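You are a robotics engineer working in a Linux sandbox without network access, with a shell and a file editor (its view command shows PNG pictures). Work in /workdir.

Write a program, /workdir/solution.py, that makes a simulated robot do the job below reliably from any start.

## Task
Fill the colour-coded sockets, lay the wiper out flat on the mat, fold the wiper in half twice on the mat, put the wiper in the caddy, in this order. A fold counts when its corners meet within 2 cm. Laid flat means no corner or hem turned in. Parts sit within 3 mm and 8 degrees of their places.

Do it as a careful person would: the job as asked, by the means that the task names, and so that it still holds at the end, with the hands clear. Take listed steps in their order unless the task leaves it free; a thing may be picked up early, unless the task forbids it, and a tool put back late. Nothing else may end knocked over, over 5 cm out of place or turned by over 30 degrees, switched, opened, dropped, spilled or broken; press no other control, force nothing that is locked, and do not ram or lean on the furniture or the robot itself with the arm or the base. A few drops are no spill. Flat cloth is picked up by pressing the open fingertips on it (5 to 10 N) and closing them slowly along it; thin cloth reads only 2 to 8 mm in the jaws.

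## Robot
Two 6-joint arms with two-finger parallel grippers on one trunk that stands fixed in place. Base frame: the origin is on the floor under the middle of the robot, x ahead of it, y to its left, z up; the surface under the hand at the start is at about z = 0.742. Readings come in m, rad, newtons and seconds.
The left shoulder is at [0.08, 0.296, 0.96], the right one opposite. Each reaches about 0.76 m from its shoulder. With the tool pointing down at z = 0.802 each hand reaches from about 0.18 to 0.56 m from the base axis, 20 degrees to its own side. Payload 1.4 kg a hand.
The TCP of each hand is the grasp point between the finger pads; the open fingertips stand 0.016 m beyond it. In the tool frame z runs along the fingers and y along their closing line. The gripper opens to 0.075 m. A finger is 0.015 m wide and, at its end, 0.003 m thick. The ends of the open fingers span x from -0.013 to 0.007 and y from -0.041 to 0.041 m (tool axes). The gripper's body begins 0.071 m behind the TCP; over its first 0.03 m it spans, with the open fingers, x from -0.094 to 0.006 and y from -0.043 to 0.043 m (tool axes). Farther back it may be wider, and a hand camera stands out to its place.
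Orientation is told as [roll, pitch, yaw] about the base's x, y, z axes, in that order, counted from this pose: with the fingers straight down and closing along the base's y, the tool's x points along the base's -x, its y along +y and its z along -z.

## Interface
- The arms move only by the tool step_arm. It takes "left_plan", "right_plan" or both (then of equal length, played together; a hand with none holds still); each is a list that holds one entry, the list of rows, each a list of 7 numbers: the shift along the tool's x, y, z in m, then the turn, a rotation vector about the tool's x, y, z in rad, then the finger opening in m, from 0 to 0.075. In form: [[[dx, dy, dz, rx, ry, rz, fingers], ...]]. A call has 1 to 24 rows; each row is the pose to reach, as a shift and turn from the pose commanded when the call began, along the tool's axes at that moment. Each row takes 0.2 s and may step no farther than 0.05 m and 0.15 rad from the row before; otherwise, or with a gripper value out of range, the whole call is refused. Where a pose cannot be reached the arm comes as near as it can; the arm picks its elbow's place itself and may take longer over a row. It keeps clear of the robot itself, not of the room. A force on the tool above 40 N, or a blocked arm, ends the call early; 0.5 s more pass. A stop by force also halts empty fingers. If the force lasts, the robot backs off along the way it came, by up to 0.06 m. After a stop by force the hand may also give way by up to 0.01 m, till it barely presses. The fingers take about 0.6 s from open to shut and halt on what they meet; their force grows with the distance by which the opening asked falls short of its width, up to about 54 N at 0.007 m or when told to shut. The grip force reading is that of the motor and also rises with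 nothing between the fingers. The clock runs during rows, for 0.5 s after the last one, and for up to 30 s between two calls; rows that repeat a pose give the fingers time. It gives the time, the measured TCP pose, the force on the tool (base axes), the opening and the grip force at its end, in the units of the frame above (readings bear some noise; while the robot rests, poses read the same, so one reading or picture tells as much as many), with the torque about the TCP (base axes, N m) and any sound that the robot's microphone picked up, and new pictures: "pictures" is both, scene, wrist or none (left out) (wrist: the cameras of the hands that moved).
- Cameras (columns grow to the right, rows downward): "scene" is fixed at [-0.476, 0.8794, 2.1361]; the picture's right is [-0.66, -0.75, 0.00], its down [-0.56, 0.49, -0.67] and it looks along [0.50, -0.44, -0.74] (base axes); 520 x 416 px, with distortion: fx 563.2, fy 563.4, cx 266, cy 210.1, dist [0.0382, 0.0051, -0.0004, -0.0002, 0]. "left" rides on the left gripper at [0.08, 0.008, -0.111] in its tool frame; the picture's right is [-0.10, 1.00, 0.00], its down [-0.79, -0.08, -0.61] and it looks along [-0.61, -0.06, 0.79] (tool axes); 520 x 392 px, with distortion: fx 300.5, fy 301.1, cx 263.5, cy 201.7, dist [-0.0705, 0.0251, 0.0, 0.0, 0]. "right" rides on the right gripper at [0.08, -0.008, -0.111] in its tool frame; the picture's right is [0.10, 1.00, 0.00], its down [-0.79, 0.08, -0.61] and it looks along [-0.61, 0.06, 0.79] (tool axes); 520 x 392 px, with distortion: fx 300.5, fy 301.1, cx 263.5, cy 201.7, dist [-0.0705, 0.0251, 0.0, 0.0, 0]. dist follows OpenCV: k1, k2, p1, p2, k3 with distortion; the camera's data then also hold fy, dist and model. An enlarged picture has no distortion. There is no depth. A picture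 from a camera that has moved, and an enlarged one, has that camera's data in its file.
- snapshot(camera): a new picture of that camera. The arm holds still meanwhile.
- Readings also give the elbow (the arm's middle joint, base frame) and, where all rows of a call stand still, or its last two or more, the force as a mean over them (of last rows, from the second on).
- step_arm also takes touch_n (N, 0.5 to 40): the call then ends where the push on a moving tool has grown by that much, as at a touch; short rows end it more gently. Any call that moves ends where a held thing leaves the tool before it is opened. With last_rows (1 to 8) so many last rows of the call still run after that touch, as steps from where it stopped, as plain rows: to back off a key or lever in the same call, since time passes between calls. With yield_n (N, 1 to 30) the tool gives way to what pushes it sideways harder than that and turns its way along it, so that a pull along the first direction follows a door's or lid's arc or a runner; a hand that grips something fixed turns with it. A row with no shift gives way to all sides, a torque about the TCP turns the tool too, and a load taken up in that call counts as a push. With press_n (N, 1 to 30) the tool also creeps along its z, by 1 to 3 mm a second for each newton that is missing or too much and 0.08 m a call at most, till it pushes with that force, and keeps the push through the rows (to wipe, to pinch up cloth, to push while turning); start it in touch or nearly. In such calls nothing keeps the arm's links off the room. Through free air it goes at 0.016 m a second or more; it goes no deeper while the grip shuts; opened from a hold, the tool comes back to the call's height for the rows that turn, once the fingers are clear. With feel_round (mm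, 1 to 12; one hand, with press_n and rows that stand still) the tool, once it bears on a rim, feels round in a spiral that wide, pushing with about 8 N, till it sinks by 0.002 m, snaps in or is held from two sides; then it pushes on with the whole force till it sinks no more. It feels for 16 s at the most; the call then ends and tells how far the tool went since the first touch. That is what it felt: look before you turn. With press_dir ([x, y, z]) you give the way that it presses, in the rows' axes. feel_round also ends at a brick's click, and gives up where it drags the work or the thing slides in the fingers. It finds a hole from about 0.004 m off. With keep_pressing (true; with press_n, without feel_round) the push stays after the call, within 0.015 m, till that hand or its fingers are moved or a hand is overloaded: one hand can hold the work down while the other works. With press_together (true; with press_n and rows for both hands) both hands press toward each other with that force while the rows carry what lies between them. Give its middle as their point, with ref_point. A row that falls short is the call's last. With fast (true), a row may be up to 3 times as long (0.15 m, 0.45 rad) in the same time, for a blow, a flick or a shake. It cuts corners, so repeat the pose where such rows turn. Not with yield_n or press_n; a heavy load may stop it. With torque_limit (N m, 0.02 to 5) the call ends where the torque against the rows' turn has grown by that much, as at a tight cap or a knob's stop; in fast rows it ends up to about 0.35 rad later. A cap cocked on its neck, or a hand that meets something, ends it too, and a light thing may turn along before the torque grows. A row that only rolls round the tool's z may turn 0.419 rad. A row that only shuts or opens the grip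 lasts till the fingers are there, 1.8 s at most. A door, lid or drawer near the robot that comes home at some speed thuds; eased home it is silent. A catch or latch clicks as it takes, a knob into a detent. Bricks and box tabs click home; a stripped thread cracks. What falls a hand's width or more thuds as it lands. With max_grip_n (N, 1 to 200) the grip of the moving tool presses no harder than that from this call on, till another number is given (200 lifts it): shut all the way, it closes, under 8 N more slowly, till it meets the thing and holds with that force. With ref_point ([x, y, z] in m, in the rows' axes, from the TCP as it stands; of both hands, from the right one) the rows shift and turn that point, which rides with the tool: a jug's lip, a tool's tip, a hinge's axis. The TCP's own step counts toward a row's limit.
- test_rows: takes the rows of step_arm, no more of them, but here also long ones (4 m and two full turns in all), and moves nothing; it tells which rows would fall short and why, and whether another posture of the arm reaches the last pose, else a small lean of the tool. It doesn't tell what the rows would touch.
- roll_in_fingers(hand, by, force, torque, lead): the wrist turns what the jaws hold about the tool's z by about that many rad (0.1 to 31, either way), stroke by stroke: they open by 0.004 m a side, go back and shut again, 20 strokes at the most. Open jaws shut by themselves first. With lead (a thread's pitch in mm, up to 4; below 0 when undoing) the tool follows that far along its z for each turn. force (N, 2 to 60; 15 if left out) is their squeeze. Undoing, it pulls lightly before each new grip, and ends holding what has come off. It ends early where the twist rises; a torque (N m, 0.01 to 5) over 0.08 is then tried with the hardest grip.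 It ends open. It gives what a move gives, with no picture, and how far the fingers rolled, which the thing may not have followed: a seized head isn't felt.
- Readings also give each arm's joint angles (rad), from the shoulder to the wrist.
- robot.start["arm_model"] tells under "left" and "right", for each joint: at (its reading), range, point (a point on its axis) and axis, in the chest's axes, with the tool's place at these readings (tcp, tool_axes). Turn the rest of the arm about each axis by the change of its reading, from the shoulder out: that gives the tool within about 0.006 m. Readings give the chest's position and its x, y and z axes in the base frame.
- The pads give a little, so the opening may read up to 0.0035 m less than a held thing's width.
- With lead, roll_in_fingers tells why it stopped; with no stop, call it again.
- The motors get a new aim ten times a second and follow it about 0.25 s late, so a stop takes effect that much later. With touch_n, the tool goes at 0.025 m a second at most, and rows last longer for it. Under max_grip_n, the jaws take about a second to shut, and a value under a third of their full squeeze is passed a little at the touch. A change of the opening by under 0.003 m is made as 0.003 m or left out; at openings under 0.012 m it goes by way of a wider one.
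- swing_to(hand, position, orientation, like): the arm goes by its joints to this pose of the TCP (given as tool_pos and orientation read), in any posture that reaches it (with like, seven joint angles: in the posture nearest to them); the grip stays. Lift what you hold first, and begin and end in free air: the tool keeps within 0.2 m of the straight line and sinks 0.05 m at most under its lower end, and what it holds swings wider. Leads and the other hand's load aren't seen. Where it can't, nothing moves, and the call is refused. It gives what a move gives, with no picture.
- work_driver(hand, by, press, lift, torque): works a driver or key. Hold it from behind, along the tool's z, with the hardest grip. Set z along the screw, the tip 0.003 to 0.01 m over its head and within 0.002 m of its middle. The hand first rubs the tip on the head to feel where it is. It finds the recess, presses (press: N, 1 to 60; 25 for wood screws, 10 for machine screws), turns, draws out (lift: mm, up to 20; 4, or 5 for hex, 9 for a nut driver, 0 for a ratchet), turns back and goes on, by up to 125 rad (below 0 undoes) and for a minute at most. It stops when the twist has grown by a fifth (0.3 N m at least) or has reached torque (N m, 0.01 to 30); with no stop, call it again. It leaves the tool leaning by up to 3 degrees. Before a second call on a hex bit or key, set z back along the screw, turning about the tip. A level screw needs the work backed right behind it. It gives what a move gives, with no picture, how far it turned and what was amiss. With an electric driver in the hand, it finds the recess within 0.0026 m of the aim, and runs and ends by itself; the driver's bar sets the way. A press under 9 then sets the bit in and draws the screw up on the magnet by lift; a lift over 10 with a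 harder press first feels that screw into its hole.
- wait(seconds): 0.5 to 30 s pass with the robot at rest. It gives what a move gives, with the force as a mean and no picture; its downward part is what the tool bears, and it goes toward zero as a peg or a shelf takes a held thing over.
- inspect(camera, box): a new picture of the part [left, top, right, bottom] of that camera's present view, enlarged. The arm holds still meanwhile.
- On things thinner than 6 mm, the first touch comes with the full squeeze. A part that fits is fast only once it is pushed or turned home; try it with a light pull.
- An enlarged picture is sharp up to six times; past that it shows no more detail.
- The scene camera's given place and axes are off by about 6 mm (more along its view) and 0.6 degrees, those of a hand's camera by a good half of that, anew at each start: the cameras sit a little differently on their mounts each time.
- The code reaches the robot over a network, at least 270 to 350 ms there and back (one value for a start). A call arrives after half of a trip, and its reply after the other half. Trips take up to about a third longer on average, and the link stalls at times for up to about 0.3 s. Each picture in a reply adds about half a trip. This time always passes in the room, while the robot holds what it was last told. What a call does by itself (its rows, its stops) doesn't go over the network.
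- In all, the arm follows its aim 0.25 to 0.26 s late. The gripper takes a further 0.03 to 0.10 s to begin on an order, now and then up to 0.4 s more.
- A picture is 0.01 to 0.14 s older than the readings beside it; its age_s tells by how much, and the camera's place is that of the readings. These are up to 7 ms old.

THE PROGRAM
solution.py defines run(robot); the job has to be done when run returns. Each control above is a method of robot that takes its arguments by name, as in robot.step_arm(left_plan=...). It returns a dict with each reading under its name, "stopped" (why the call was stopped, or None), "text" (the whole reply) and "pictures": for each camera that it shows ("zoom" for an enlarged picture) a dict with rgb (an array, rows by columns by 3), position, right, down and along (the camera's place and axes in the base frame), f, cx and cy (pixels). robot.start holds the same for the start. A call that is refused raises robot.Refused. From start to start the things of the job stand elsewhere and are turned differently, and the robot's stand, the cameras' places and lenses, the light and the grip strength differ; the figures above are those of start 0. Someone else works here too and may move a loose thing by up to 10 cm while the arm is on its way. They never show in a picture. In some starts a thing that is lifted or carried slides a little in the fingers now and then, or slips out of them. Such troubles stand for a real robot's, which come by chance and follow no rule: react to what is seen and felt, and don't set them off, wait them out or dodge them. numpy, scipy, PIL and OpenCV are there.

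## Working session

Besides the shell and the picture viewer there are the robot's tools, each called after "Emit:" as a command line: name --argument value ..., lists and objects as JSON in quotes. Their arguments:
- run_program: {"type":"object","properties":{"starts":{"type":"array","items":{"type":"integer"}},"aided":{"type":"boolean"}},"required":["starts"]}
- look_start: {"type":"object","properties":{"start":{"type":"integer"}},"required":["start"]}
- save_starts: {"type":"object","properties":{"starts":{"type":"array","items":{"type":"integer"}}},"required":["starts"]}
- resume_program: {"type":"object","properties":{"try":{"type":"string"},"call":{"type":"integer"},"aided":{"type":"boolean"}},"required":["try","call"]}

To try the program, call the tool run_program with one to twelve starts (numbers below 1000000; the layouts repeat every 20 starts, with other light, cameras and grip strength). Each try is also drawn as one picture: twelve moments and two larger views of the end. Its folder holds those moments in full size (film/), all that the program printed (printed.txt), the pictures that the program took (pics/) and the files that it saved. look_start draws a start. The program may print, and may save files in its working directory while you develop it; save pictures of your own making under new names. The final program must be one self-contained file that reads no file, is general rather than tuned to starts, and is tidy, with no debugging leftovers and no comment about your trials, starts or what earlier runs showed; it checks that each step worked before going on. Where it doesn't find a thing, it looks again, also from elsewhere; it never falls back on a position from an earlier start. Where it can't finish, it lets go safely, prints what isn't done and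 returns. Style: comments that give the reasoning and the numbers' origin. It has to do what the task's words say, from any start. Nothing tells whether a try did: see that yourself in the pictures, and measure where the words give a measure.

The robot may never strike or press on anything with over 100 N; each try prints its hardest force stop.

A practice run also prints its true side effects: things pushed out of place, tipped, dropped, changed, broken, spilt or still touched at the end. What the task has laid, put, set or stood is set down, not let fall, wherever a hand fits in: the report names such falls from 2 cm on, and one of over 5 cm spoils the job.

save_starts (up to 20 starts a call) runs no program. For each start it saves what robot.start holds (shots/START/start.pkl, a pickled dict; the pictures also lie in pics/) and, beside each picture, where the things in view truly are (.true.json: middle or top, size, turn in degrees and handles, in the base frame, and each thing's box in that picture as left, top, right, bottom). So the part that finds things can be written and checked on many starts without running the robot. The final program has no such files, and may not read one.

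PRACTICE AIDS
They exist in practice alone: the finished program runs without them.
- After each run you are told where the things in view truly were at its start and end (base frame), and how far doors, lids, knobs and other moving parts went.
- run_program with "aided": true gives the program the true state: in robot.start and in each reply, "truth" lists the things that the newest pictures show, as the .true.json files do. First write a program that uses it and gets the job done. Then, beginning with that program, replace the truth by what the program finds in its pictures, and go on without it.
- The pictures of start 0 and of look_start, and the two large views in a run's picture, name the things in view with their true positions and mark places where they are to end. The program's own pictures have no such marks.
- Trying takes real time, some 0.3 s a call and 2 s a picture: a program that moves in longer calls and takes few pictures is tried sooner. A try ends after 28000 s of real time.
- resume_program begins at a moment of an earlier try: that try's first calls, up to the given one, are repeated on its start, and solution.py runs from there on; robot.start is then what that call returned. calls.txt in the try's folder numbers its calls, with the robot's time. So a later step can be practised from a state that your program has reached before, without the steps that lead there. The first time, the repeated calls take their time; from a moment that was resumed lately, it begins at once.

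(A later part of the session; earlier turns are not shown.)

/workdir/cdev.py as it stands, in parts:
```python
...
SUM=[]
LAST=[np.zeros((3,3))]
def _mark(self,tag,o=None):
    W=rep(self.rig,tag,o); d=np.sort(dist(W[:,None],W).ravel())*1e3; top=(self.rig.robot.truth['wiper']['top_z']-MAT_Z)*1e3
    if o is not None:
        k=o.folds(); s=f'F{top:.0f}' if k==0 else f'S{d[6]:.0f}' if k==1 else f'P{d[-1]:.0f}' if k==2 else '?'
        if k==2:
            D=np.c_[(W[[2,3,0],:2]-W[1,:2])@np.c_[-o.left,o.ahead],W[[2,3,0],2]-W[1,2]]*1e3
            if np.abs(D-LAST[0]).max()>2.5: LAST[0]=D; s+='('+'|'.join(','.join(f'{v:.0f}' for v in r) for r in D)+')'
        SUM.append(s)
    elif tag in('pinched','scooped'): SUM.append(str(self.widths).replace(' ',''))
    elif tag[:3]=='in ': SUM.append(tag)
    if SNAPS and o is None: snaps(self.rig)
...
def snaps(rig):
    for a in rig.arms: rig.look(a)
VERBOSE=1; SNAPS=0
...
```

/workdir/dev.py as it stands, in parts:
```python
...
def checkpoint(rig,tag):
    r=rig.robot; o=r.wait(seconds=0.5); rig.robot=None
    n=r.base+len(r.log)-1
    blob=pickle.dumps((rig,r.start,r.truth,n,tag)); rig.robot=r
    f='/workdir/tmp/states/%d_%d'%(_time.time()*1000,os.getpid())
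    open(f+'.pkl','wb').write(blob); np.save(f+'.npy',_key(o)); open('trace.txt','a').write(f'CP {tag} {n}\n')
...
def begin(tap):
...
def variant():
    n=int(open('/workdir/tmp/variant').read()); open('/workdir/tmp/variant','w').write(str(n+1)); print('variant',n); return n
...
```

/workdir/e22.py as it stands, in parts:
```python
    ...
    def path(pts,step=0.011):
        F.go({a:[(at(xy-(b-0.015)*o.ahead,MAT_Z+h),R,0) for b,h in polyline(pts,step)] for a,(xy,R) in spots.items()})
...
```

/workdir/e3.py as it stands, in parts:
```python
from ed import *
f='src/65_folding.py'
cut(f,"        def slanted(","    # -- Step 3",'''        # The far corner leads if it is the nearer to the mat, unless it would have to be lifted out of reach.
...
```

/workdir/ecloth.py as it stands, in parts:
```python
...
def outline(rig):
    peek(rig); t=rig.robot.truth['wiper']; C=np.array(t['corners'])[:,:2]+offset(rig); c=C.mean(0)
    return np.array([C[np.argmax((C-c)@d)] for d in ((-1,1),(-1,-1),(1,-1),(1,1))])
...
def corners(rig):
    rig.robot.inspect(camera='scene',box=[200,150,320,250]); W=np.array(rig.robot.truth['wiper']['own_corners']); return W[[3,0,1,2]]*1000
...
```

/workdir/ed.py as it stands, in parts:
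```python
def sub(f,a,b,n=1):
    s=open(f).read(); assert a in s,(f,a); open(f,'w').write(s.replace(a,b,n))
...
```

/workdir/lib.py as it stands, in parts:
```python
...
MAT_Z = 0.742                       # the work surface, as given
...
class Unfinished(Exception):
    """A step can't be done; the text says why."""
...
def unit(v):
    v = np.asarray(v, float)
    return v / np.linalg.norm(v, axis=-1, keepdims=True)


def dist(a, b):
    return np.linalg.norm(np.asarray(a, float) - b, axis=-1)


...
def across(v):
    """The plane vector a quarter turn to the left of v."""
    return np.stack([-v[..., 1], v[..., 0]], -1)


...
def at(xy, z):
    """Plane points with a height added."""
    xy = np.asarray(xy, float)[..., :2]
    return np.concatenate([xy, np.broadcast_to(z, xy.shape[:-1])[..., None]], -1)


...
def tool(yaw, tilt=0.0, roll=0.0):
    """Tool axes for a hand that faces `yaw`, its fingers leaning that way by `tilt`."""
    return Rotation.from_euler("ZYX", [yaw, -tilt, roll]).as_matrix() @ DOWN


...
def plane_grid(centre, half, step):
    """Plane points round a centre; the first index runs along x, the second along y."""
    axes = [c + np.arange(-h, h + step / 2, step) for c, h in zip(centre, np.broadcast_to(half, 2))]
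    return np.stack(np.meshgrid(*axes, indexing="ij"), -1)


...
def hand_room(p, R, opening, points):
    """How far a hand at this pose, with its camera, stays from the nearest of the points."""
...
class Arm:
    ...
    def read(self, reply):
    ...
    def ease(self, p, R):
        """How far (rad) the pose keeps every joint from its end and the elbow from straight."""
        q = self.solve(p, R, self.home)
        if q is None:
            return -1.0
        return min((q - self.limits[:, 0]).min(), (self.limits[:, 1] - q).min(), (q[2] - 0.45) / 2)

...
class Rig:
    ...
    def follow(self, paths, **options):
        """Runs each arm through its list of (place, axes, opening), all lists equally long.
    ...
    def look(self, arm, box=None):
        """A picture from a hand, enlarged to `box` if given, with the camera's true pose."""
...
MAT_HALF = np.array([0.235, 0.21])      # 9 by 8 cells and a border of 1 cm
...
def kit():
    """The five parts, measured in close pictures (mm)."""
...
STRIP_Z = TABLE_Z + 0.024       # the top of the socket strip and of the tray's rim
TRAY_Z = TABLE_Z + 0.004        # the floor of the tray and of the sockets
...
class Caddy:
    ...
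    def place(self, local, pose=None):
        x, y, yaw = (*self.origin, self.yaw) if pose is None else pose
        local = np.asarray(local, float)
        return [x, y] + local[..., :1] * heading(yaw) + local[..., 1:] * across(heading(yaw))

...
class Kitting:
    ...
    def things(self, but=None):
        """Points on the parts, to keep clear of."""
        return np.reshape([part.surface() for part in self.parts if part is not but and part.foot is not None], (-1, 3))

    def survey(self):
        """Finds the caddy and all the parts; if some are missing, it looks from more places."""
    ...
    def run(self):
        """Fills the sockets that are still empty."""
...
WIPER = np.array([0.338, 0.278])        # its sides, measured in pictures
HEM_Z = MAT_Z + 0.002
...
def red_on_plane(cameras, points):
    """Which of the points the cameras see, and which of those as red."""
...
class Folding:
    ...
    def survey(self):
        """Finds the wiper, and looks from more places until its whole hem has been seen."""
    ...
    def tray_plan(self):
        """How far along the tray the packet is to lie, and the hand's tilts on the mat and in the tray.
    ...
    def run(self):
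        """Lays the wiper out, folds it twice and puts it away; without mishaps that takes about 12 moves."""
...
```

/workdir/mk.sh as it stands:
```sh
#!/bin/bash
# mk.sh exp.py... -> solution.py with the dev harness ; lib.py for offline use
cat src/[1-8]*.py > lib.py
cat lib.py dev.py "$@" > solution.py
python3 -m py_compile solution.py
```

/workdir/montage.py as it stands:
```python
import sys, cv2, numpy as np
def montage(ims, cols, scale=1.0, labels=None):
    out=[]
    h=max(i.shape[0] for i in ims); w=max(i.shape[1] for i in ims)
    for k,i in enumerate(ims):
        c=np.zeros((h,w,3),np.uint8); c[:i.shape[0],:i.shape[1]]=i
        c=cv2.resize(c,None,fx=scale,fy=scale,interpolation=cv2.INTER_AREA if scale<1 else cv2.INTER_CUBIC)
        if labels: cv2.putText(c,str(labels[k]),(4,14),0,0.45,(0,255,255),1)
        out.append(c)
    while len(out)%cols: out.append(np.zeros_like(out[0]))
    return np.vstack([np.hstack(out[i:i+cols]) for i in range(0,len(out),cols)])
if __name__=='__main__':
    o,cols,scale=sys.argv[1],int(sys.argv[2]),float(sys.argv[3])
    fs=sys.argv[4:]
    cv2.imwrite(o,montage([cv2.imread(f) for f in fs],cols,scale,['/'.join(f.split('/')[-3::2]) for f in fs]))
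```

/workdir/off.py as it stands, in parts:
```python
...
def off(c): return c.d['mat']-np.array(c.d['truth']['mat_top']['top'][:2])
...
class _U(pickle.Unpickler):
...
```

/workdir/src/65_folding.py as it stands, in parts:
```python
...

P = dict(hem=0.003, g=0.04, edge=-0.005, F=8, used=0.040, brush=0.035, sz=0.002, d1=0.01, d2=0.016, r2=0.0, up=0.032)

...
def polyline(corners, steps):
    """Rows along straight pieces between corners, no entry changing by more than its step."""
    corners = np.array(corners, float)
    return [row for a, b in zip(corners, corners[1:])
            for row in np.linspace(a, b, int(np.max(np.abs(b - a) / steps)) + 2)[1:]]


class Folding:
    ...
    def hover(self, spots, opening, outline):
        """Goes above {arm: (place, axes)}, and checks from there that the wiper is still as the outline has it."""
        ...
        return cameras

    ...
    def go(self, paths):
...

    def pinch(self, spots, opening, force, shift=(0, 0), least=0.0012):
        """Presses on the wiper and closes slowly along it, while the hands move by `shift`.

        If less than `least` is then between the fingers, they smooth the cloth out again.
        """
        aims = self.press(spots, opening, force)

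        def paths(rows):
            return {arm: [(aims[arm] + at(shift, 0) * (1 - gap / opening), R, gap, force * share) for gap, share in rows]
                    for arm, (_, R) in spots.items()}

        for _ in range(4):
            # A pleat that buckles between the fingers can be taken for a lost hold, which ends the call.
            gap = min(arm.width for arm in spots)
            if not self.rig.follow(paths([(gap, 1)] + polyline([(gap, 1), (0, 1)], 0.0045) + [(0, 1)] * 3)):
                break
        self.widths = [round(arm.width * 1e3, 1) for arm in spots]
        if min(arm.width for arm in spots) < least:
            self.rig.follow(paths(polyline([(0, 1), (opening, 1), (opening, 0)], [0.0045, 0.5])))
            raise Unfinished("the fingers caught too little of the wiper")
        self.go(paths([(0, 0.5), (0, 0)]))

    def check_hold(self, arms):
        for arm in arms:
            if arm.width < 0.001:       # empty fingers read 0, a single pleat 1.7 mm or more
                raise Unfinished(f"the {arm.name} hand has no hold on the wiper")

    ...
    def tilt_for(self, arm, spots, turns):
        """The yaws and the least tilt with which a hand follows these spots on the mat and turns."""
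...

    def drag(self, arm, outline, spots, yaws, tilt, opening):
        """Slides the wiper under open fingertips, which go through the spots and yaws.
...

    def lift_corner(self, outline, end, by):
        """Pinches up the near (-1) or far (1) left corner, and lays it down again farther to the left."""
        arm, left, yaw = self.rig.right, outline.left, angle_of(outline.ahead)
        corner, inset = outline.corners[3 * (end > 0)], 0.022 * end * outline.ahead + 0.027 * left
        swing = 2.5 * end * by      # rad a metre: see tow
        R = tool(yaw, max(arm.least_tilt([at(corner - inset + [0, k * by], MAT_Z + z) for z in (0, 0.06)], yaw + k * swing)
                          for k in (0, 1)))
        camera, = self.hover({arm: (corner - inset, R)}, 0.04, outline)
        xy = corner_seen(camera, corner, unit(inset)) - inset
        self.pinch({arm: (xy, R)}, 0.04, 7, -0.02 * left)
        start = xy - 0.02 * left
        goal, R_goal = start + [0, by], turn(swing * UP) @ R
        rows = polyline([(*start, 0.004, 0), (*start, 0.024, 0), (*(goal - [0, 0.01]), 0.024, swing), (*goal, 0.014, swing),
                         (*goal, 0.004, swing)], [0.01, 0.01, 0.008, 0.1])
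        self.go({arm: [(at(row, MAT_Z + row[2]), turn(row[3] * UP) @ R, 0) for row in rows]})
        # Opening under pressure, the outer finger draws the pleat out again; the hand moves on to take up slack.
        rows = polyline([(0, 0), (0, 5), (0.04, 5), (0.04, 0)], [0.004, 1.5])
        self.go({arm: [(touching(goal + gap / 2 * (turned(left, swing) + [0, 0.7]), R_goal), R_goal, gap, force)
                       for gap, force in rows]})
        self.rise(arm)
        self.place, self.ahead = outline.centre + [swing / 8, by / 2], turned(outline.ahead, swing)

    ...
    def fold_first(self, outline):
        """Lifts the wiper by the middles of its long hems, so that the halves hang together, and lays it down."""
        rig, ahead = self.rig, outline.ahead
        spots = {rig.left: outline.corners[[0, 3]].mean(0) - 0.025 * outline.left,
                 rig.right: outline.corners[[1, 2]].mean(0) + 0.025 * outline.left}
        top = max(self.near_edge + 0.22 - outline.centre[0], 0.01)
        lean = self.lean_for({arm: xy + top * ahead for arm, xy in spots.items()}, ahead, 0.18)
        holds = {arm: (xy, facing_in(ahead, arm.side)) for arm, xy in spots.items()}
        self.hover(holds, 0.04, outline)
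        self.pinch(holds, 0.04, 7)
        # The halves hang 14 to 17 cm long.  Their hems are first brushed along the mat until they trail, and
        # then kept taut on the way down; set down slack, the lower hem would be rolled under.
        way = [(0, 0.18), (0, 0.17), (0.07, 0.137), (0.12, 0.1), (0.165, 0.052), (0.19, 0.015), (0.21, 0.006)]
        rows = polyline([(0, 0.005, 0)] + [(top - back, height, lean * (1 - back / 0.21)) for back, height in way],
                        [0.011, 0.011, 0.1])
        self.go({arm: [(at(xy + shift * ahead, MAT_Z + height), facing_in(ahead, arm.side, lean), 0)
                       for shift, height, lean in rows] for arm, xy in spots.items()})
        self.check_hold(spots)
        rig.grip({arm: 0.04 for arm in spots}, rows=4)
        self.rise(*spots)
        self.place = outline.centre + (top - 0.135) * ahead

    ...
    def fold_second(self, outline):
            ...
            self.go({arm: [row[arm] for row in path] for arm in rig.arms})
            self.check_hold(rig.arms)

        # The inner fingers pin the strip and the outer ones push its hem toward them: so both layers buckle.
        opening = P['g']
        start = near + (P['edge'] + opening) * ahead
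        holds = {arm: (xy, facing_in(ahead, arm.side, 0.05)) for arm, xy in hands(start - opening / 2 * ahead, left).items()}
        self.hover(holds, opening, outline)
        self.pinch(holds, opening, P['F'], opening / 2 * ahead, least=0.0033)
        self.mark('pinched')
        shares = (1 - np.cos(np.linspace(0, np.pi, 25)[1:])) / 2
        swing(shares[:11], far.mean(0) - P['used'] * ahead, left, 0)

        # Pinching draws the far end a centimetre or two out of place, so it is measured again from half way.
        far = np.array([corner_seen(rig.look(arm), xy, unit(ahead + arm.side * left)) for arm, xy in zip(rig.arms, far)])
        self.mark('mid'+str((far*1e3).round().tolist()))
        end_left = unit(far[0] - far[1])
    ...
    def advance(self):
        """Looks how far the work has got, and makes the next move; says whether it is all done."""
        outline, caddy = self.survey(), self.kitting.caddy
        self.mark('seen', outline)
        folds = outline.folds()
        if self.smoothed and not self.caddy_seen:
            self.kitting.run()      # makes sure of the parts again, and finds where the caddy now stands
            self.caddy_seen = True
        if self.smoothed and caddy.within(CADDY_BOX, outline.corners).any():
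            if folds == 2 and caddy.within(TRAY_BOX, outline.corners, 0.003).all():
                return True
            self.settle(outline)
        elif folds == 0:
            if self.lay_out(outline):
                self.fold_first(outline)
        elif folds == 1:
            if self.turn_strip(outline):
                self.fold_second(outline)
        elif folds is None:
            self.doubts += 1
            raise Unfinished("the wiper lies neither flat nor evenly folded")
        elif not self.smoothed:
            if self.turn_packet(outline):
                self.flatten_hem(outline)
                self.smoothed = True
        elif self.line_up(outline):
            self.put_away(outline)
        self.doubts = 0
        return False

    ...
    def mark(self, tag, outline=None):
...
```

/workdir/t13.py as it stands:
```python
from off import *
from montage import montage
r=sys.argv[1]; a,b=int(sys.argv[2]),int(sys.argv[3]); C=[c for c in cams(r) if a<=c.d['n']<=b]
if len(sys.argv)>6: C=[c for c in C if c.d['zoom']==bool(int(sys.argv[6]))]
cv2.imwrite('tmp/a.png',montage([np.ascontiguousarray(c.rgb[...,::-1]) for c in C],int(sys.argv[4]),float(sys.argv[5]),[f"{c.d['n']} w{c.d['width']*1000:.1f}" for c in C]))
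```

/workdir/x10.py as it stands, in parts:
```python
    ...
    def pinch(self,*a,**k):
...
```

```bash
cd /workdir && cat ed.py && python3 - <<'E'
from ed import *
f='src/65_folding.py'
sub(f,'''    def pinch(self, spots, opening, force, shift=(0, 0), least=0.0012):
        """Presses on the wiper and closes slowly along it, while the hands move by `shift`.

        If less than `least` is then between the fingers, they smooth the cloth out again.
        """''','''    def pinch(self, spots, opening, force, sound, shift=(0, 0)):
        """Presses on the wiper and closes slowly along it, while the hands move by `shift`.

        Unless each hand's hold is then `sound`, the fingers smooth the cloth out again.
        """''')
sub(f,'''        if min(arm.width for arm in spots) < least:
            self.rig.follow(paths(polyline([(0, 1), (opening, 1), (opening, 0)], [0.0045, 0.5])))
            raise Unfinished("the fingers caught too little of the wiper")
        self.go(paths([(0, 0.5), (0, 0)]))
''','''        if not all([sound(arm) for arm in spots]):
            self.rig.follow(paths(polyline([(0, 1), (opening, 1), (opening, 0)], [0.0045, 0.5])))
            raise Unfinished("the fingers didn't catch a clean pleat")
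        self.go(paths([(0, 0.5), (0, 0)]))

    def even_pleat(self, arm):
        """Whether the hem lies flat on both sides of the shut fingers; a fingertip can ruck up a second pleat."""
        p, R = arm.pose
        steps = plane_grid([0, 0.025], [0.04, 0.02], 0.001)
        red = red_on_plane([self.rig.look(arm)], at(p[:2] + steps @ unit(R[:2, [1, 0]].T), HEM_Z))[1]
        hem = (red * steps[..., 1]).max(1)[np.abs(steps[:, 0, 0]) > 0.012]
        self.mark(f'even{np.ptp(hem)*1e3:.0f}')
        return arm.width > ONE_PLEAT and np.ptp(hem) < 0.009
''')
sub(f,"self.pinch({arm: (xy, R)}, 0.04, 7, -0.02 * left)","self.pinch({arm: (xy, R)}, 0.04, 7, lambda arm: arm.width > ONE_PLEAT, -0.02 * left)")
sub(f,"self.pinch(holds, 0.04, 7)","self.pinch(holds, P['g1'], P['F1'], self.even_pleat)")
sub(f,"self.hover(holds, 0.04, outline)\n        self.pinch(holds, P","self.hover(holds, P['g1'], outline)\n        self.pinch(holds, P")
sub(f,"self.pinch(holds, opening, P['F'], opening / 2 * ahead, least=0.0033)","self.pinch(holds, opening, P['F'], lambda arm: self.mark('p2') or arm.width > TWO_PLEATS, opening / 2 * ahead)")
sub(f,"if arm.width < 0.001:       # empty fingers read 0, a single pleat 1.7 mm or more","if arm.width < ONE_PLEAT:")
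sub(f,"P = dict(","# Least widths in the fingers.  Empty they read 0, on a pleat of one layer 1.7 to 2.6 mm, of two layers 3.5 or more.\nONE_PLEAT, TWO_PLEATS = 0.0012, 0.0033\nP = dict(g1=0.04, F1=7, ")
sub('cdev.py',"    elif tag[:3]=='in ': SUM.append(tag)","    elif tag[:3] in('in ','eve'): SUM.append(tag)\n    if tag=='p2' and not getattr(self,'_p2',0): snaps(self.rig)\n    if tag=='p2': self._p2=1-getattr(self,'_p2',0)")
sub('cdev.py',"def _mark(self,tag,o=None):\n","def _mark(self,tag,o=None):\n    if tag[:4]=='even' and not VERBOSE: SUM.append(tag); return\n")
E
echo "[dict()]*9" > tmp/vars; echo 0 > tmp/variant; ./mk.sh cdev.py x10.py
```

```text
def sub(f,a,b,n=1):
    s=open(f).read(); assert a in s,(f,a); open(f,'w').write(s.replace(a,b,n))
def cut(f,a,b,new):
    s=open(f).read(); i=s.index(a); j=s.index(b,i) if b else len(s); open(f,'w').write(s[:i]+new+s[j:])
```

Emit:
resume_program --try "121_start35" --call 247 --aided true

```text
start 35: the program ran to its end; ended at 455 s after 50 calls; force stops 0; side effects: none; picture: runs/124_start35/film.png
truly, at the start (base frame, m): oil dropper middle [0.399, 0.428, 0.782], turned 24.0 degrees; tip brush middle [0.332, 0.428, 0.776], turned -46.0 degrees; green gauge middle [0.31, 0.304, 0.773], turned -88.0 degrees; red gauge middle [0.305, 0.19, 0.773], turned -80.0 degrees; wax stick middle [0.262, 0.303, 0.771], turned 6.0 degrees; wiper middle [0.42, -0.393, 0.742], its own corners [[0.221, -0.321, 0.742], [0.305, -0.575, 0.742], [0.626, -0.468, 0.741], [0.533, -0.206, 0.743]], 99% lying open; mat top [0.47, -0.07, 0.742], turned -90.0 degrees; caddy top [0.538, 0.275, 0.744], turned -90.0 degrees; caddy middle [0.51, 0.275, 0.752], turned -90.0 degrees
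truly, at the end (base frame, m): oil dropper middle [0.378, 0.354, 0.786], turned 51.0 degrees; tip brush middle [0.378, 0.314, 0.78], turned -14.0 degrees; green gauge middle [0.377, 0.275, 0.776], turned -111.0 degrees; red gauge middle [0.378, 0.234, 0.776], turned -53.0 degrees; wax stick middle [0.378, 0.194, 0.774], turned 25.0 degrees; wiper middle [0.477, -0.098, 0.744], its own corners [[0.357, 0.059, 0.744], [0.296, -0.211, 0.744], [0.63, -0.247, 0.743], [0.64, 0.032, 0.743]], 94% lying open; mat top [0.47, -0.07, 0.742], turned -90.0 degrees; caddy top [0.538, 0.275, 0.744], turned -90.0 degrees; caddy middle [0.51, 0.275, 0.752], turned -90.0 degrees; leaflet middle [0.819, 0.01, 0.873], turned -90.0 degrees
variant 0
255 seen t374 [[320,45,2],[307,-231,2],[640,-246,1],[655,32,1]] top3 w32.8,74.5 | size[332 275] flaw4 [5 2 1 5] err[3 1 4 4] uns0 folds0
263 even19 t388 [[364,58,2],[316,-215,2],[626,-245,1],[638,35,1]] top15 w2.2,1.8
265 even4 t388 [[364,58,2],[316,-215,2],[626,-245,1],[638,35,1]] top15 w2.2,1.8
trying again: the fingers didn't catch a clean pleat
277 seen t430 [[363,62,2],[302,-208,2],[636,-244,1],[646,35,1]] top27 w39.6,74.9 | size[312 275] flaw9 [ 5 10  9  2] err[10  7  5  6] uns0 foldsNone
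trying again: the wiper lies neither flat nor evenly folded
287 seen t441 [[363,62,2],[302,-208,2],[636,-244,1],[646,35,1]] top27 w39.6,74.9 | size[312 275] flaw9 [ 5 10  6  3] err[12  8  5  6] uns0 foldsNone
trying again: the wiper lies neither flat nor evenly folded
297 seen t454 [[363,62,2],[302,-208,2],[636,-244,1],[646,35,1]] top27 w39.6,74.9 | size[312 276] flaw15 [ 5 11  7  1] err[9 8 5 6] uns0 foldsNone
Traceback (most recent call last):
  File "solution.py", line 2218, in experiment
    try: rig.fold.run()
         ~~~~~~~~~~~~^^
  File "solution.py", line 2084, in run
    if self.advance():
       ~~~~~~~~~~~~^^
  File "solution.py", line 2066, in advance
    raise Unfinished("the wiper lies neither flat nor evenly folded")
<run_path>.Unfinished: the wiper lies neither flat nor evenly folded
```

```bash
cd /workdir && python3 t13.py 124_start35 262 290 3 0.8
```

```text
(no output)
```

View /workdir/tmp/a.png

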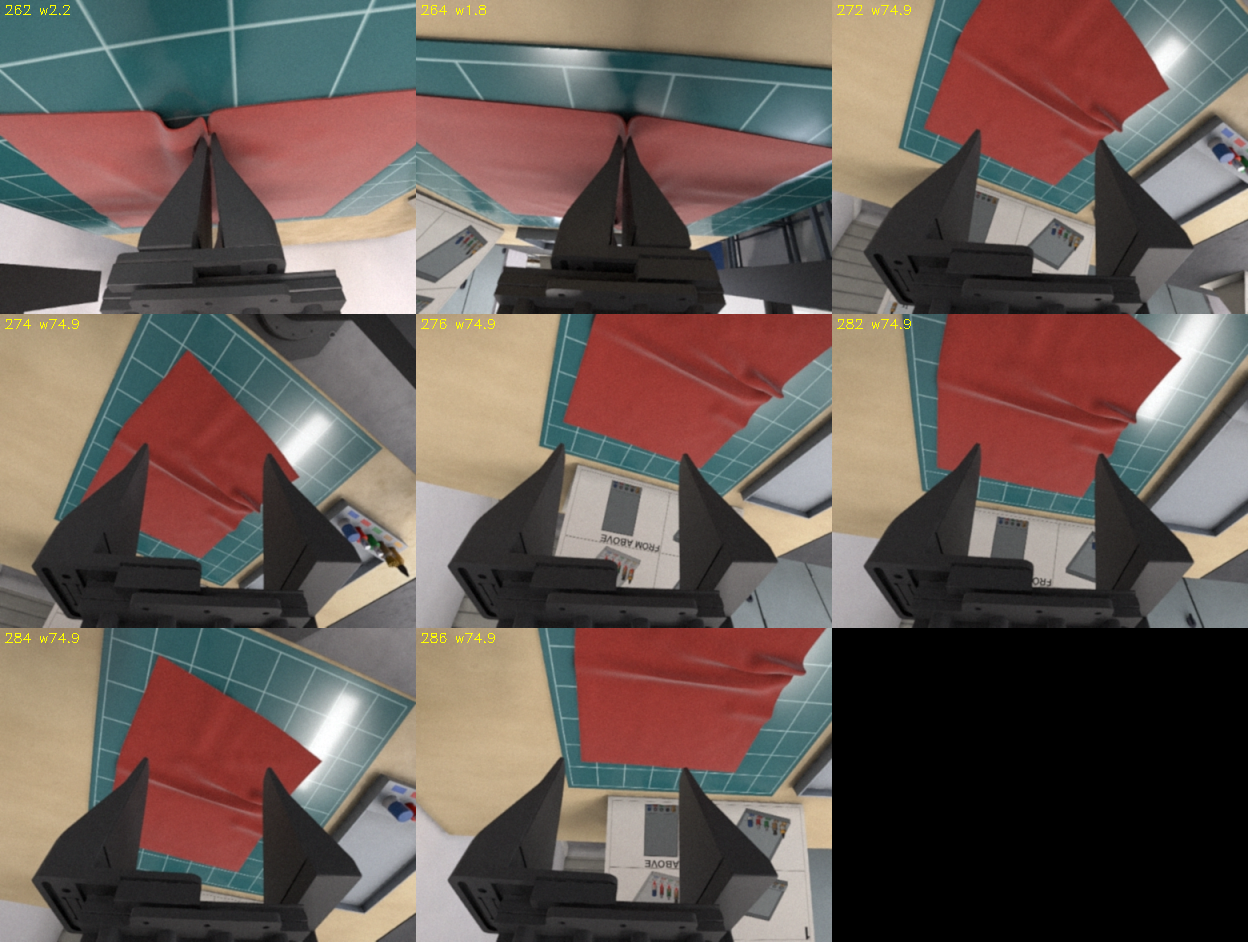

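```bash
cd /workdir && python3 - <<'E'
from ed import *
f='src/65_folding.py'
sub(f,'''    def lift_corner(self''','''    def stretch(self, outline):
        """Draws a pleat out of the unfolded wiper, by one end of the side that has lost most length."""
        arm, ends, options = self.rig.right, np.roll(outline.corners, -1, 0), []
        lost = WIPER[[1, 0, 1, 0]] - dist(outline.corners, ends)
        a, b = outline.corners[lost.argmax()], ends[lost.argmax()]
        for end, way in ((a, unit(a - b)), (b, unit(b - a))):
            spots = end + 0.03 * across(unit(b - a)) + np.linspace(-0.04, lost.max() - 0.02, 7)[:, None] * way
            yaws, tilt = self.tilt_for(arm, spots, np.zeros(len(spots)))
            inside = (MAT_HALF - np.abs(spots - self.rig.mat)).min(1)
            options.append((min((inside * np.sign(inside[0])).min(), 0.04) - 0.1 * tilt, spots, yaws, tilt))
        self.drag(arm, outline, *max(options, key=lambda option: option[0])[1:], 0.016)

    def lift_corner(self''')
sub(f,'''        elif folds is None:
            self.doubts += 1''','''        elif folds is None and outline.area > 0.75 * WIPER.prod():
            self.stretch(outline)
        elif folds is None:
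            self.doubts += 1''')
E
echo 0 > tmp/variant; ./mk.sh cdev.py x10.py; grep CP runs/124_start35/trace.txt
```

```text
(no output)
```

Emit:
resume_program --try "121_start35" --call 247 --aided true

```text
start 35: the program ran to its end; ended at 424 s after 36 calls; force stops 0; side effects: none; picture: runs/125_start35/film.png
truly, at the start (base frame, m): oil dropper middle [0.399, 0.428, 0.782], turned 24.0 degrees; tip brush middle [0.332, 0.428, 0.776], turned -46.0 degrees; green gauge middle [0.31, 0.304, 0.773], turned -88.0 degrees; red gauge middle [0.305, 0.19, 0.773], turned -80.0 degrees; wax stick middle [0.262, 0.303, 0.771], turned 6.0 degrees; wiper middle [0.42, -0.393, 0.742], its own corners [[0.221, -0.321, 0.742], [0.305, -0.575, 0.742], [0.626, -0.468, 0.741], [0.533, -0.206, 0.743]], 99% lying open; mat top [0.47, -0.07, 0.742], turned -90.0 degrees; caddy top [0.538, 0.275, 0.744], turned -90.0 degrees; caddy middle [0.51, 0.275, 0.752], turned -90.0 degrees
truly, at the end (base frame, m): tip brush middle [0.378, 0.314, 0.78], turned -14.0 degrees; green gauge middle [0.377, 0.275, 0.776], turned -111.0 degrees; red gauge middle [0.378, 0.234, 0.776], turned -53.0 degrees; wax stick middle [0.378, 0.194, 0.774], turned 25.0 degrees; wiper middle [0.348, -0.098, 0.744], its own corners [[0.43, 0.037, 0.743], [0.421, -0.24, 0.743], [0.423, -0.242, 0.745], [0.439, 0.037, 0.744]], 52% lying open; mat top [0.47, -0.07, 0.742], turned -90.0 degrees; caddy top [0.538, 0.275, 0.744], turned -90.0 degrees; caddy middle [0.51, 0.275, 0.752], turned -90.0 degrees
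variant 0
255 seen t374 [[320,45,2],[307,-231,2],[640,-246,1],[655,32,1]] top3 w32.8,74.5 | size[332 275] flaw4 [5 2 1 5] err[3 1 4 4] uns0 folds0
264 even3 t391 [[337,47,2],[318,-229,2],[624,-247,1],[639,33,1]] top15 w1.8,2.2
266 even1 t391 [[337,47,2],[318,-229,2],[624,-247,1],[639,33,1]] top15 w1.8,2.2
268 pinched t394 [[336,47,2],[318,-229,2],[624,-247,1],[639,33,1]] top15 w1.8,2.2
283 seen t423 [[436,40,1],[427,-237,1],[429,-239,3],[445,40,2]] top12 w40.0,74.9 | size[168 278] flaw4 [1 4 3 3] err[8 2 1 1] uns0 folds1
 F3 even3 even1 S9
```

```bash
cd /workdir && cat > x10.py <<'E'
VERBOSE=0
_adv=Folding.advance
def experiment(tap):
    rig=begin(tap); P.update(eval(open('/workdir/tmp/vars').read())[variant()])
    ff=Folding.fold_first; n=[0]
    def adv(self):
        if n[0]: checkpoint(rig,'wiper')
        n[0]+=1; return _adv(self)
    def once(self,o):
        ff(self,o); o=self.survey(); self.mark('seen',o); raise SystemExit('')
    Folding.fold_first=once; Folding.advance=adv
    try: rig.fold.run()
    except (SystemExit,Unfinished) as e: print(e,*SUM)
E
echo "[dict(),dict(),dict(F1=4.5),dict(F1=4.5),dict(F1=4.5),dict(F1=10),dict(F1=10)]" > tmp/vars; echo 0 > tmp/variant; ./mk.sh cdev.py x10.py
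```

```text
(no output)
```

Emit:
resume_program --try "121_start35" --call 247 --aided true

```text
start 35: the program ran to its end; ended at 429 s after 30 calls; force stops 0; side effects: none; picture: runs/126_start35/film.png
truly, at the start (base frame, m): oil dropper middle [0.399, 0.428, 0.782], turned 24.0 degrees; tip brush middle [0.332, 0.428, 0.776], turned -46.0 degrees; green gauge middle [0.31, 0.304, 0.773], turned -88.0 degrees; red gauge middle [0.305, 0.19, 0.773], turned -80.0 degrees; wax stick middle [0.262, 0.303, 0.771], turned 6.0 degrees; wiper middle [0.42, -0.393, 0.742], its own corners [[0.221, -0.321, 0.742], [0.305, -0.575, 0.742], [0.626, -0.468, 0.741], [0.533, -0.206, 0.743]], 99% lying open; mat top [0.47, -0.07, 0.742], turned -90.0 degrees; caddy top [0.538, 0.275, 0.744], turned -90.0 degrees; caddy middle [0.51, 0.275, 0.752], turned -90.0 degrees
truly, at the end (base frame, m): tip brush middle [0.378, 0.314, 0.78], turned -14.0 degrees; green gauge middle [0.377, 0.275, 0.776], turned -111.0 degrees; red gauge middle [0.378, 0.234, 0.776], turned -53.0 degrees; wax stick middle [0.378, 0.194, 0.774], turned 25.0 degrees; wiper middle [0.35, -0.098, 0.744], its own corners [[0.431, 0.037, 0.743], [0.423, -0.24, 0.743], [0.425, -0.242, 0.745], [0.439, 0.037, 0.744]], 51% lying open; mat top [0.47, -0.07, 0.742], turned -90.0 degrees; caddy top [0.538, 0.275, 0.744], turned -90.0 degrees; caddy middle [0.51, 0.275, 0.752], turned -90.0 degrees
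variant 0
 F3 even1 even2 S8
```

Emit:
resume_program --try "121_start35" --call 247 --aided true

```text
start 35: the program ran to its end; ended at 512 s after 84 calls; force stops 0; side effects: none; picture: runs/127_start35/film.png
truly, at the start (base frame, m): oil dropper middle [0.399, 0.428, 0.782], turned 24.0 degrees; tip brush middle [0.332, 0.428, 0.776], turned -46.0 degrees; green gauge middle [0.31, 0.304, 0.773], turned -88.0 degrees; red gauge middle [0.305, 0.19, 0.773], turned -80.0 degrees; wax stick middle [0.262, 0.303, 0.771], turned 6.0 degrees; wiper middle [0.42, -0.393, 0.742], its own corners [[0.221, -0.321, 0.742], [0.305, -0.575, 0.742], [0.626, -0.468, 0.741], [0.533, -0.206, 0.743]], 99% lying open; mat top [0.47, -0.07, 0.742], turned -90.0 degrees; caddy top [0.538, 0.275, 0.744], turned -90.0 degrees; caddy middle [0.51, 0.275, 0.752], turned -90.0 degrees
truly, at the end (base frame, m): tip brush middle [0.378, 0.314, 0.78], turned -14.0 degrees; green gauge middle [0.377, 0.275, 0.776], turned -111.0 degrees; red gauge middle [0.378, 0.234, 0.776], turned -53.0 degrees; wax stick middle [0.378, 0.194, 0.774], turned 25.0 degrees; wiper middle [0.349, -0.099, 0.744], its own corners [[0.423, 0.042, 0.743], [0.429, -0.236, 0.743], [0.433, -0.238, 0.745], [0.43, 0.041, 0.744]], 52% lying open; mat top [0.47, -0.07, 0.742], turned -90.0 degrees; caddy top [0.538, 0.275, 0.744], turned -90.0 degrees; caddy middle [0.51, 0.275, 0.752], turned -90.0 degrees
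variant 1
trying again: the fingers didn't catch a clean pleat
 F3 even20 even4 ? F6 F6 even6 even1 S7
```

Emit:
resume_program --try "121_start35" --call 247 --aided true

```text
start 35: the program ran to its end; ended at 515 s after 81 calls; force stops 0; side effects: none; picture: runs/128_start35/film.png
truly, at the start (base frame, m): oil dropper middle [0.399, 0.428, 0.782], turned 24.0 degrees; tip brush middle [0.332, 0.428, 0.776], turned -46.0 degrees; green gauge middle [0.31, 0.304, 0.773], turned -88.0 degrees; red gauge middle [0.305, 0.19, 0.773], turned -80.0 degrees; wax stick middle [0.262, 0.303, 0.771], turned 6.0 degrees; wiper middle [0.42, -0.393, 0.742], its own corners [[0.221, -0.321, 0.742], [0.305, -0.575, 0.742], [0.626, -0.468, 0.741], [0.533, -0.206, 0.743]], 99% lying open; mat top [0.47, -0.07, 0.742], turned -90.0 degrees; caddy top [0.538, 0.275, 0.744], turned -90.0 degrees; caddy middle [0.51, 0.275, 0.752], turned -90.0 degrees
truly, at the end (base frame, m): green gauge middle [0.377, 0.275, 0.776], turned -111.0 degrees; red gauge middle [0.378, 0.234, 0.776], turned -53.0 degrees; wax stick middle [0.378, 0.194, 0.774], turned 25.0 degrees; wiper middle [0.352, -0.101, 0.744], its own corners [[0.428, 0.039, 0.743], [0.432, -0.239, 0.743], [0.435, -0.24, 0.745], [0.432, 0.039, 0.744]], 51% lying open; mat top [0.47, -0.07, 0.742], turned -90.0 degrees; caddy top [0.538, 0.275, 0.744], turned -90.0 degrees; caddy middle [0.51, 0.275, 0.752], turned -90.0 degrees
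variant 2
trying again: the fingers didn't catch a clean pleat
 F3 even20 even4 ? F6 F6 even5 even2 S4
```

Emit:
resume_program --try "121_start35" --call 247 --aided true

```text
start 35: the program ran to its end; ended at 507 s after 82 calls; force stops 0; side effects: none; picture: runs/129_start35/film.png
truly, at the start (base frame, m): oil dropper middle [0.399, 0.428, 0.782], turned 24.0 degrees; tip brush middle [0.332, 0.428, 0.776], turned -46.0 degrees; green gauge middle [0.31, 0.304, 0.773], turned -88.0 degrees; red gauge middle [0.305, 0.19, 0.773], turned -80.0 degrees; wax stick middle [0.262, 0.303, 0.771], turned 6.0 degrees; wiper middle [0.42, -0.393, 0.742], its own corners [[0.221, -0.321, 0.742], [0.305, -0.575, 0.742], [0.626, -0.468, 0.741], [0.533, -0.206, 0.743]], 99% lying open; mat top [0.47, -0.07, 0.742], turned -90.0 degrees; caddy top [0.538, 0.275, 0.744], turned -90.0 degrees; caddy middle [0.51, 0.275, 0.752], turned -90.0 degrees
truly, at the end (base frame, m): tip brush middle [0.378, 0.314, 0.78], turned -14.0 degrees; green gauge middle [0.377, 0.275, 0.776], turned -111.0 degrees; red gauge middle [0.378, 0.234, 0.776], turned -53.0 degrees; wax stick middle [0.378, 0.194, 0.774], turned 25.0 degrees; wiper middle [0.351, -0.101, 0.744], its own corners [[0.427, 0.038, 0.743], [0.43, -0.24, 0.743], [0.433, -0.241, 0.745], [0.431, 0.038, 0.744]], 51% lying open; mat top [0.47, -0.07, 0.742], turned -90.0 degrees; caddy top [0.538, 0.275, 0.744], turned -90.0 degrees; caddy middle [0.51, 0.275, 0.752], turned -90.0 degrees
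variant 3
trying again: the fingers didn't catch a clean pleat
 F3 even19 even4 ? F7 F6 even4 even2 S4
```

Emit:
resume_program --try "121_start35" --call 247 --aided true

```text
start 35: the program ran to its end; ended at 419 s after 30 calls; force stops 0; side effects: none; picture: runs/130_start35/film.png
truly, at the start (base frame, m): oil dropper middle [0.399, 0.428, 0.782], turned 24.0 degrees; tip brush middle [0.332, 0.428, 0.776], turned -46.0 degrees; green gauge middle [0.31, 0.304, 0.773], turned -88.0 degrees; red gauge middle [0.305, 0.19, 0.773], turned -80.0 degrees; wax stick middle [0.262, 0.303, 0.771], turned 6.0 degrees; wiper middle [0.42, -0.393, 0.742], its own corners [[0.221, -0.321, 0.742], [0.305, -0.575, 0.742], [0.626, -0.468, 0.741], [0.533, -0.206, 0.743]], 99% lying open; mat top [0.47, -0.07, 0.742], turned -90.0 degrees; caddy top [0.538, 0.275, 0.744], turned -90.0 degrees; caddy middle [0.51, 0.275, 0.752], turned -90.0 degrees
truly, at the end (base frame, m): tip brush middle [0.378, 0.314, 0.78], turned -14.0 degrees; green gauge middle [0.377, 0.275, 0.776], turned -111.0 degrees; red gauge middle [0.378, 0.234, 0.776], turned -53.0 degrees; wax stick middle [0.378, 0.194, 0.774], turned 25.0 degrees; wiper middle [0.35, -0.098, 0.744], its own corners [[0.431, 0.037, 0.743], [0.423, -0.24, 0.743], [0.425, -0.242, 0.745], [0.439, 0.037, 0.744]], 51% lying open; mat top [0.47, -0.07, 0.742], turned -90.0 degrees; caddy top [0.538, 0.275, 0.744], turned -90.0 degrees; caddy middle [0.51, 0.275, 0.752], turned -90.0 degrees
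variant 4
 F3 even2 even1 S8
```

```bash
cd /workdir && cat t30.py; python3 - <<'E'
import pickle
from off import *
import lib
from off import _U
try:
    X=_U(open('tmp/plans.pkl','rb')).load(); print(type(X),len(X)); print([type(x) for x in (X.values() if isinstance(X,dict) else X)][:3])
except Exception as e: print(e)
E
```

```text
from off import *
import off
seen=off._U(open('tmp/plans.pkl','rb')).load()
for key,rig in sorted(seen.items()):
    f=rig.fold; arm,caddy,T=rig.left,rig.kit.caddy,rig.kit.things()
    g=plane_grid([.132,0],[.165,.108],.003).reshape(-1,2); C=at(np.array([caddy.place(q) for q in g]),STRIP_Z)
    along,first,last=f.tray_plan(); s=''
    for aside in (-.3,-.275,-.255):
        way=[(*caddy.place([along,aside]),MAT_Z+.002,caddy.yaw,first,SCOOP_ROLL),(*caddy.place([along,-.135]),STRIP_Z+.014,caddy.yaw,first,0)]
        rows=way[:1]+polyline(way,[0.012, 0.012, 0.01, 0.05, 0.05, 0.1])
        s+=' | %3.0f %3.0f e%.2f'%(1e3*min(hand_room(np.array(r[:3]),tool(*r[3:]),.01,T) for r in rows),1e3*min(hand_room(np.array(r[:3]),tool(*r[3:]),.01,C) for r in rows[:-2]),min(arm.ease(np.array(r[:3]),tool(*r[3:])) for r in rows))
    R=tool(caddy.yaw,first,SCOOP_ROLL); low=min((R@[x,y,-u])[2] for x in (0,.1) for y in (-.025,.025) for u in (.12,))
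    print(rig.mat.round(2),np.round([along,first,last],2),s,'cam low %.0f'%(low*1e3), 'hover e%.2f'%arm.ease(at(caddy.place([along,-.255]),MAT_Z+.06),R))
<class 'dict'> 8
[<class 'lib.Rig'>, <class 'lib.Rig'>, <class 'lib.Rig'>]
```

```bash
cd /workdir && cat > t32.py <<'E'
from off import *
import off,os
seen=off._U(open('tmp/plans.pkl','rb')).load()
if not os.path.exists('tmp/plans2.pkl'):
    new={}
    for f in sorted(glob.glob('tmp/states/*.pkl'))[-260:]:
        rig=off._U(open(f,'rb')).load()[0]
        if hasattr(rig,'fold'):
            rig.kit.glimpses=[]; new[tuple(rig.mat.round(3))]=rig
    pickle.dump({**seen,**new},open('tmp/plans2.pkl','wb'))
seen=pickle.load(open('tmp/plans2.pkl','rb'))
for key,rig in sorted(seen.items()):
    f=rig.fold; arm,caddy,T=rig.left,rig.kit.caddy,rig.kit.things()
    along,first,last=f.tray_plan(); roll=-min(0.9, 1.4 - 1.3 * first); s=''
    worst=9
    for da,ds,dy in ((0,0,0),(.015,-.02,.12),(.015,-.02,-.12),(-.015,.02,0)):
        way=[(*caddy.place([along+da,-.285+ds]),MAT_Z+.008,caddy.yaw+dy,first,roll)]+[(*caddy.place([along,a]),z,caddy.yaw,t,0) for a,z,t in ((-.135,STRIP_Z+.032,first),(-.05,STRIP_Z+.032,last),(.058,TRAY_Z+.01,last))]
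        rows=way[:1]+polyline(way,[0.012, 0.012, 0.01, 0.05, 0.05, 0.1])
        rows.append(np.r_[way[0][:2],MAT_Z+.06,way[0][3:]])
        s+=' | e%5.2f'%min(arm.ease(np.array(r[:3]),tool(*r[3:])) for r in rows)
    s+=' room %3.0f end %3.0f'%(1e3*min(hand_room(np.array(r[:3]),tool(*r[3:]),.0,T) for r in rows),1e3*hand_room(at(caddy.place([along,.068]),TRAY_Z+.01),tool(caddy.yaw,last),.024,T))
    print(rig.mat.round(2),np.round([along,first,last,roll],2),s)
E
python3 t32.py
```

```text
[ 0.42 -0.12] [ 0.15  0.    0.   -0.9 ]  | e 0.16 | e 0.16 | e 0.11 | e 0.16 room  50 end  66
[ 0.42 -0.07] [ 0.15  0.    0.   -0.9 ]  | e 0.30 | e 0.30 | e 0.24 | e 0.30 room  50 end  66
[ 0.42 -0.12] [ 0.15  0.    0.   -0.9 ]  | e 0.22 | e 0.22 | e 0.17 | e 0.22 room  50 end  66
[ 0.42 -0.07] [ 0.15  0.    0.   -0.9 ]  | e 0.29 | e 0.29 | e 0.23 | e 0.29 room  50 end  66
[ 0.43 -0.08] [ 0.15  0.    0.   -0.9 ]  | e 0.12 | e 0.12 | e-0.02 | e 0.12 room  50 end  66
[ 0.46 -0.06] [ 0.14  0.08  0.   -0.9 ]  | e 0.01 | e 0.01 | e-1.00 | e 0.01 room  37 end  59
[ 0.47 -0.02] [ 0.15  0.    0.   -0.9 ]  | e 0.13 | e 0.13 | e-1.00 | e 0.13 room  50 end  66
[ 0.47 -0.07] [ 0.14  0.    0.   -0.9 ]  | e 0.09 | e 0.09 | e-1.00 | e 0.09 room  45 end  59
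[ 0.48 -0.12] [ 0.13  0.08  0.   -0.9 ]  | e 0.06 | e 0.06 | e-1.00 | e 0.06 room  35 end  53
[ 0.48 -0.07] [ 0.13  0.    0.   -0.9 ]  | e 0.03 | e 0.03 | e-1.00 | e 0.03 room  42 end  53
[ 0.48 -0.07] [ 0.14  0.08  0.   -0.9 ]  | e 0.07 | e 0.07 | e-1.00 | e 0.07 room  37 end  59
[ 0.51 -0.01] [ 0.14  0.15  0.15 -0.9 ]  | e 0.04 | e 0.04 | e-1.00 | e 0.04 room  29 end  36
[ 0.52 -0.12] [ 0.13  0.22  0.1  -0.9 ]  | e-1.00 | e-1.00 | e-1.00 | e-1.00 room  21 end  39
[ 0.52 -0.11] [ 0.14  0.3   0.18 -0.9 ]  | e 0.05 | e 0.05 | e-1.00 | e 0.05 room  14 end  32
[ 0.52 -0.13] [ 0.13  0.22  0.02 -0.9 ]  | e-1.00 | e-1.00 | e-1.00 | e-1.00 room  21 end  50
[ 0.52 -0.07] [ 0.14  0.22  0.17 -0.9 ]  | e 0.02 | e 0.02 | e-1.00 | e 0.02 room  21 end  32
[ 0.52 -0.12] [ 0.14  0.22  0.1  -0.9 ]  | e-0.05 | e-0.05 | e-1.00 | e-0.05 room  21 end  44
[ 0.52 -0.12] [ 0.13  0.3   0.18 -0.9 ]  | e 0.05 | e 0.05 | e-1.00 | e 0.05 room  15 end  28
[ 0.53 -0.12] [ 0.13  0.3   0.1  -0.9 ]  | e-1.00 | e-1.00 | e-1.00 | e-1.00 room  15 end  39
[ 0.55 -0.02] [ 0.13  0.38  0.32 -0.9 ]  | e 0.16 | e 0.17 | e-1.00 | e 0.17 room   8 end   8
[ 0.56 -0.02] [ 0.13  0.38  0.32 -0.9 ]  | e 0.16 | e 0.17 | e-1.00 | e 0.17 room   8 end   8
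[ 0.56 -0.02] [ 0.13  0.38  0.32 -0.9 ]  | e 0.17 | e 0.18 | e-1.00 | e 0.18 room   8 end   8
[ 0.42 -0.12] [ 0.15  0.    0.   -0.9 ]  | e 0.17 | e 0.17 | e 0.11 | e 0.17 room  50 end  66
[ 0.42 -0.07] [ 0.15  0.    0.   -0.9 ]  | e 0.30 | e 0.30 | e 0.24 | e 0.30 room  50 end  66
[ 0.48 -0.12] [ 0.13  0.08  0.   -0.9 ]  | e 0.06 | e 0.06 | e-1.00 | e 0.06 room  35 end  53
[ 0.47 -0.07] [ 0.14  0.    0.   -0.9 ]  | e 0.09 | e 0.09 | e-1.00 | e 0.09 room  45 end  59
[ 0.47 -0.02] [ 0.15  0.    0.   -0.9 ]  | e 0.14 | e 0.14 | e-1.00 | e 0.14 room  50 end  66
[ 0.52 -0.12] [ 0.14  0.22  0.1  -0.9 ]  | e-0.05 | e-0.05 | e-1.00 | e-0.05 room  21 end  44
[ 0.52 -0.07] [ 0.14  0.22  0.17 -0.9 ]  | e 0.02 | e 0.02 | e-1.00 | e 0.02 room  21 end  32
[ 0.55 -0.02] [ 0.13  0.38  0.32 -0.9 ]  | e 0.16 | e 0.17 | e-1.00 | e 0.17 room   8 end   8
```

```bash
cd /workdir && for s in 22 23 26 33 34 36 38 39 58; do echo "$s: $(tail -1 runs/121_start$s/printed.txt | sed 's/.*S[0-9]* //' | cut -c1-420)"; done; grep -h "scooped\| in \|seen" runs/121_start36/trace.txt runs/121_start58/trace.txt | grep -B1 -A2 scooped | cut -c1-200; grep CP runs/121_start36/trace.txt | tail -3;  grep CP runs/121_start58/trace.txt | tail -3
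```

```text
22: [3.9,3.8] P24(1,2,2|-6,-1,17|-12,-8,19) P23 P13(1,2,2|3,-0,11|-0,-4,12) P13 [3.6,19] in 0.14 0.15 0.15 cad0 P13
23: [4.0,6.5] P28(2,3,2|-10,2,18|-17,-7,20) P26 P12(1,3,2|0,2,12|-3,-4,11) P12 [3.4,18] cad0 P13(2,3,2|-0,3,13|-7,-2,9) [2.2,18] cad0 P13 [2.5,19] cad0 P13 [2.5,18] cad0 P13 P13 [2.5,19] cad0 P14(2,3,2|-1,3,13|-10,-0,8) [2.2,19] cad0 P14 P15 [2.5,19] cad0 P14 [2.5,18] cad0 P14 P14 [2.5,18] cad0 P15 [2.8,19] cad0 P14 [2.5,15] cad0 P16 P16(2,2,2|-2,1,13|-13,-1,8) [2.8,19] cad0 P16 [3.4,19] cad0 P16 [2.8,20] cad0 P16 P16 [2
26: [3.9,4.0] P23(3,2,2|-4,3,16|-13,-2,18) P21 P12(2,3,2|3,3,10|-2,1,12) [3.7,19] in 0.15 0.00 0.00 cad0 P13(-0,3,2|-1,4,10|-4,3,12)
33: [3.9,4.2] P25(1,2,2|-4,-3,17|-11,-11,19) P23(1,2,2|-4,-4,17|-8,-11,18) P14(1,2,2|4,-3,12|2,-9,11) [4.2,18] in 0.15 0.00 0.00 cad0 P14(-1,3,1|0,-1,12|-1,-5,13)
34: [3.7,4.1] P29(-7,12,1|-5,11,17|-18,11,20) P27 P17(-7,11,1|6,12,11|-5,13,6) P18 [3.3,20] in 0.15 0.00 0.00 cad0 P16(-5,9,2|2,8,13|-10,12,5)
36: [4.0,3.7] P25(1,3,2|0,-3,19|-7,-14,19) P25 P24(1,2,2|15,-12,13|7,-17,15) P24 [2.2,19] in 0.14 0.22 0.17 cad0 P46(-0,4,1|9,-8,14|-31,16,12)
38: [4.0,4.3] P18(-1,4,1|12,4,13|-1,2,6) P18 P22(-2,3,1|20,4,3|5,5,2) P21 [3.6,18] in 0.13 0.38 0.33 cad0 P16(-0,3,2|12,4,10|0,6,5)
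39: [4.0,3.8] P21(2,4,1|2,4,15|-8,1,19) P21 P13(2,3,1|8,4,9|2,3,11) [3.8,20] in 0.15 0.00 0.00 cad0 P12(1,3,2|2,4,9|-2,5,11)
58: [3.9,3.8] P28(2,2,2|-7,-5,18|-16,-11,20) P28 P20(2,2,2|1,-5,13|-3,-12,15) P19 [1.9,19] in 0.13 0.38 0.33 cad0 P27(-0,3,1|-14,-6,13|-22,-5,15)
362 seen t548 [[634,-147,16],[650,-139,1],[653,-141,3],[640,-155,14]] top22 w74.8,74.8 | size[169 139] flaw7 [6 3 6 4] err[14 16 15  6] uns0 folds2
369 scooped t563 [[644,-147,16],[652,-145,1],[655,-147,3],[642,-161,14]] top30 w2.2,74.8
372 in 0.14 0.22 0.17 t572 [[649,214,15],[634,188,3],[638,188,4],[625,180,17]] top53 w2.2,74.8
380 seen t582 [[653,217,15],[634,188,3],[638,188,4],[625,180,17]] top22 w75.0,74.8 | size[178 146] flaw13 [ 7  4 13  6] err[48 19 18 19] uns0 folds2
--
346 seen t536 [[668,-89,15],[680,-92,1],[681,-94,3],[674,-92,14]] top16 w75.0,75.0 | size[169 137] flaw5 [4 5 1 2] err[9 5 6 2] uns0 folds2
353 scooped t552 [[670,-94,15],[681,-97,1],[683,-99,3],[675,-97,14]] top40 w1.9,75.0
356 in 0.13 0.38 0.33 t560 [[665,254,17],[668,238,3],[671,239,4],[664,249,16]] top52 w1.9,75.0
364 seen t570 [[664,261,18],[668,239,3],[671,239,4],[663,253,16]] top21 w74.6,75.0 | size[170 142] flaw5 [6 4 1 1] err[22  1  4 15] uns0 folds2
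CP wiper 340
CP wiper 357
CP wiper 376
CP wiper 325
CP wiper 342
CP wiper 360
```

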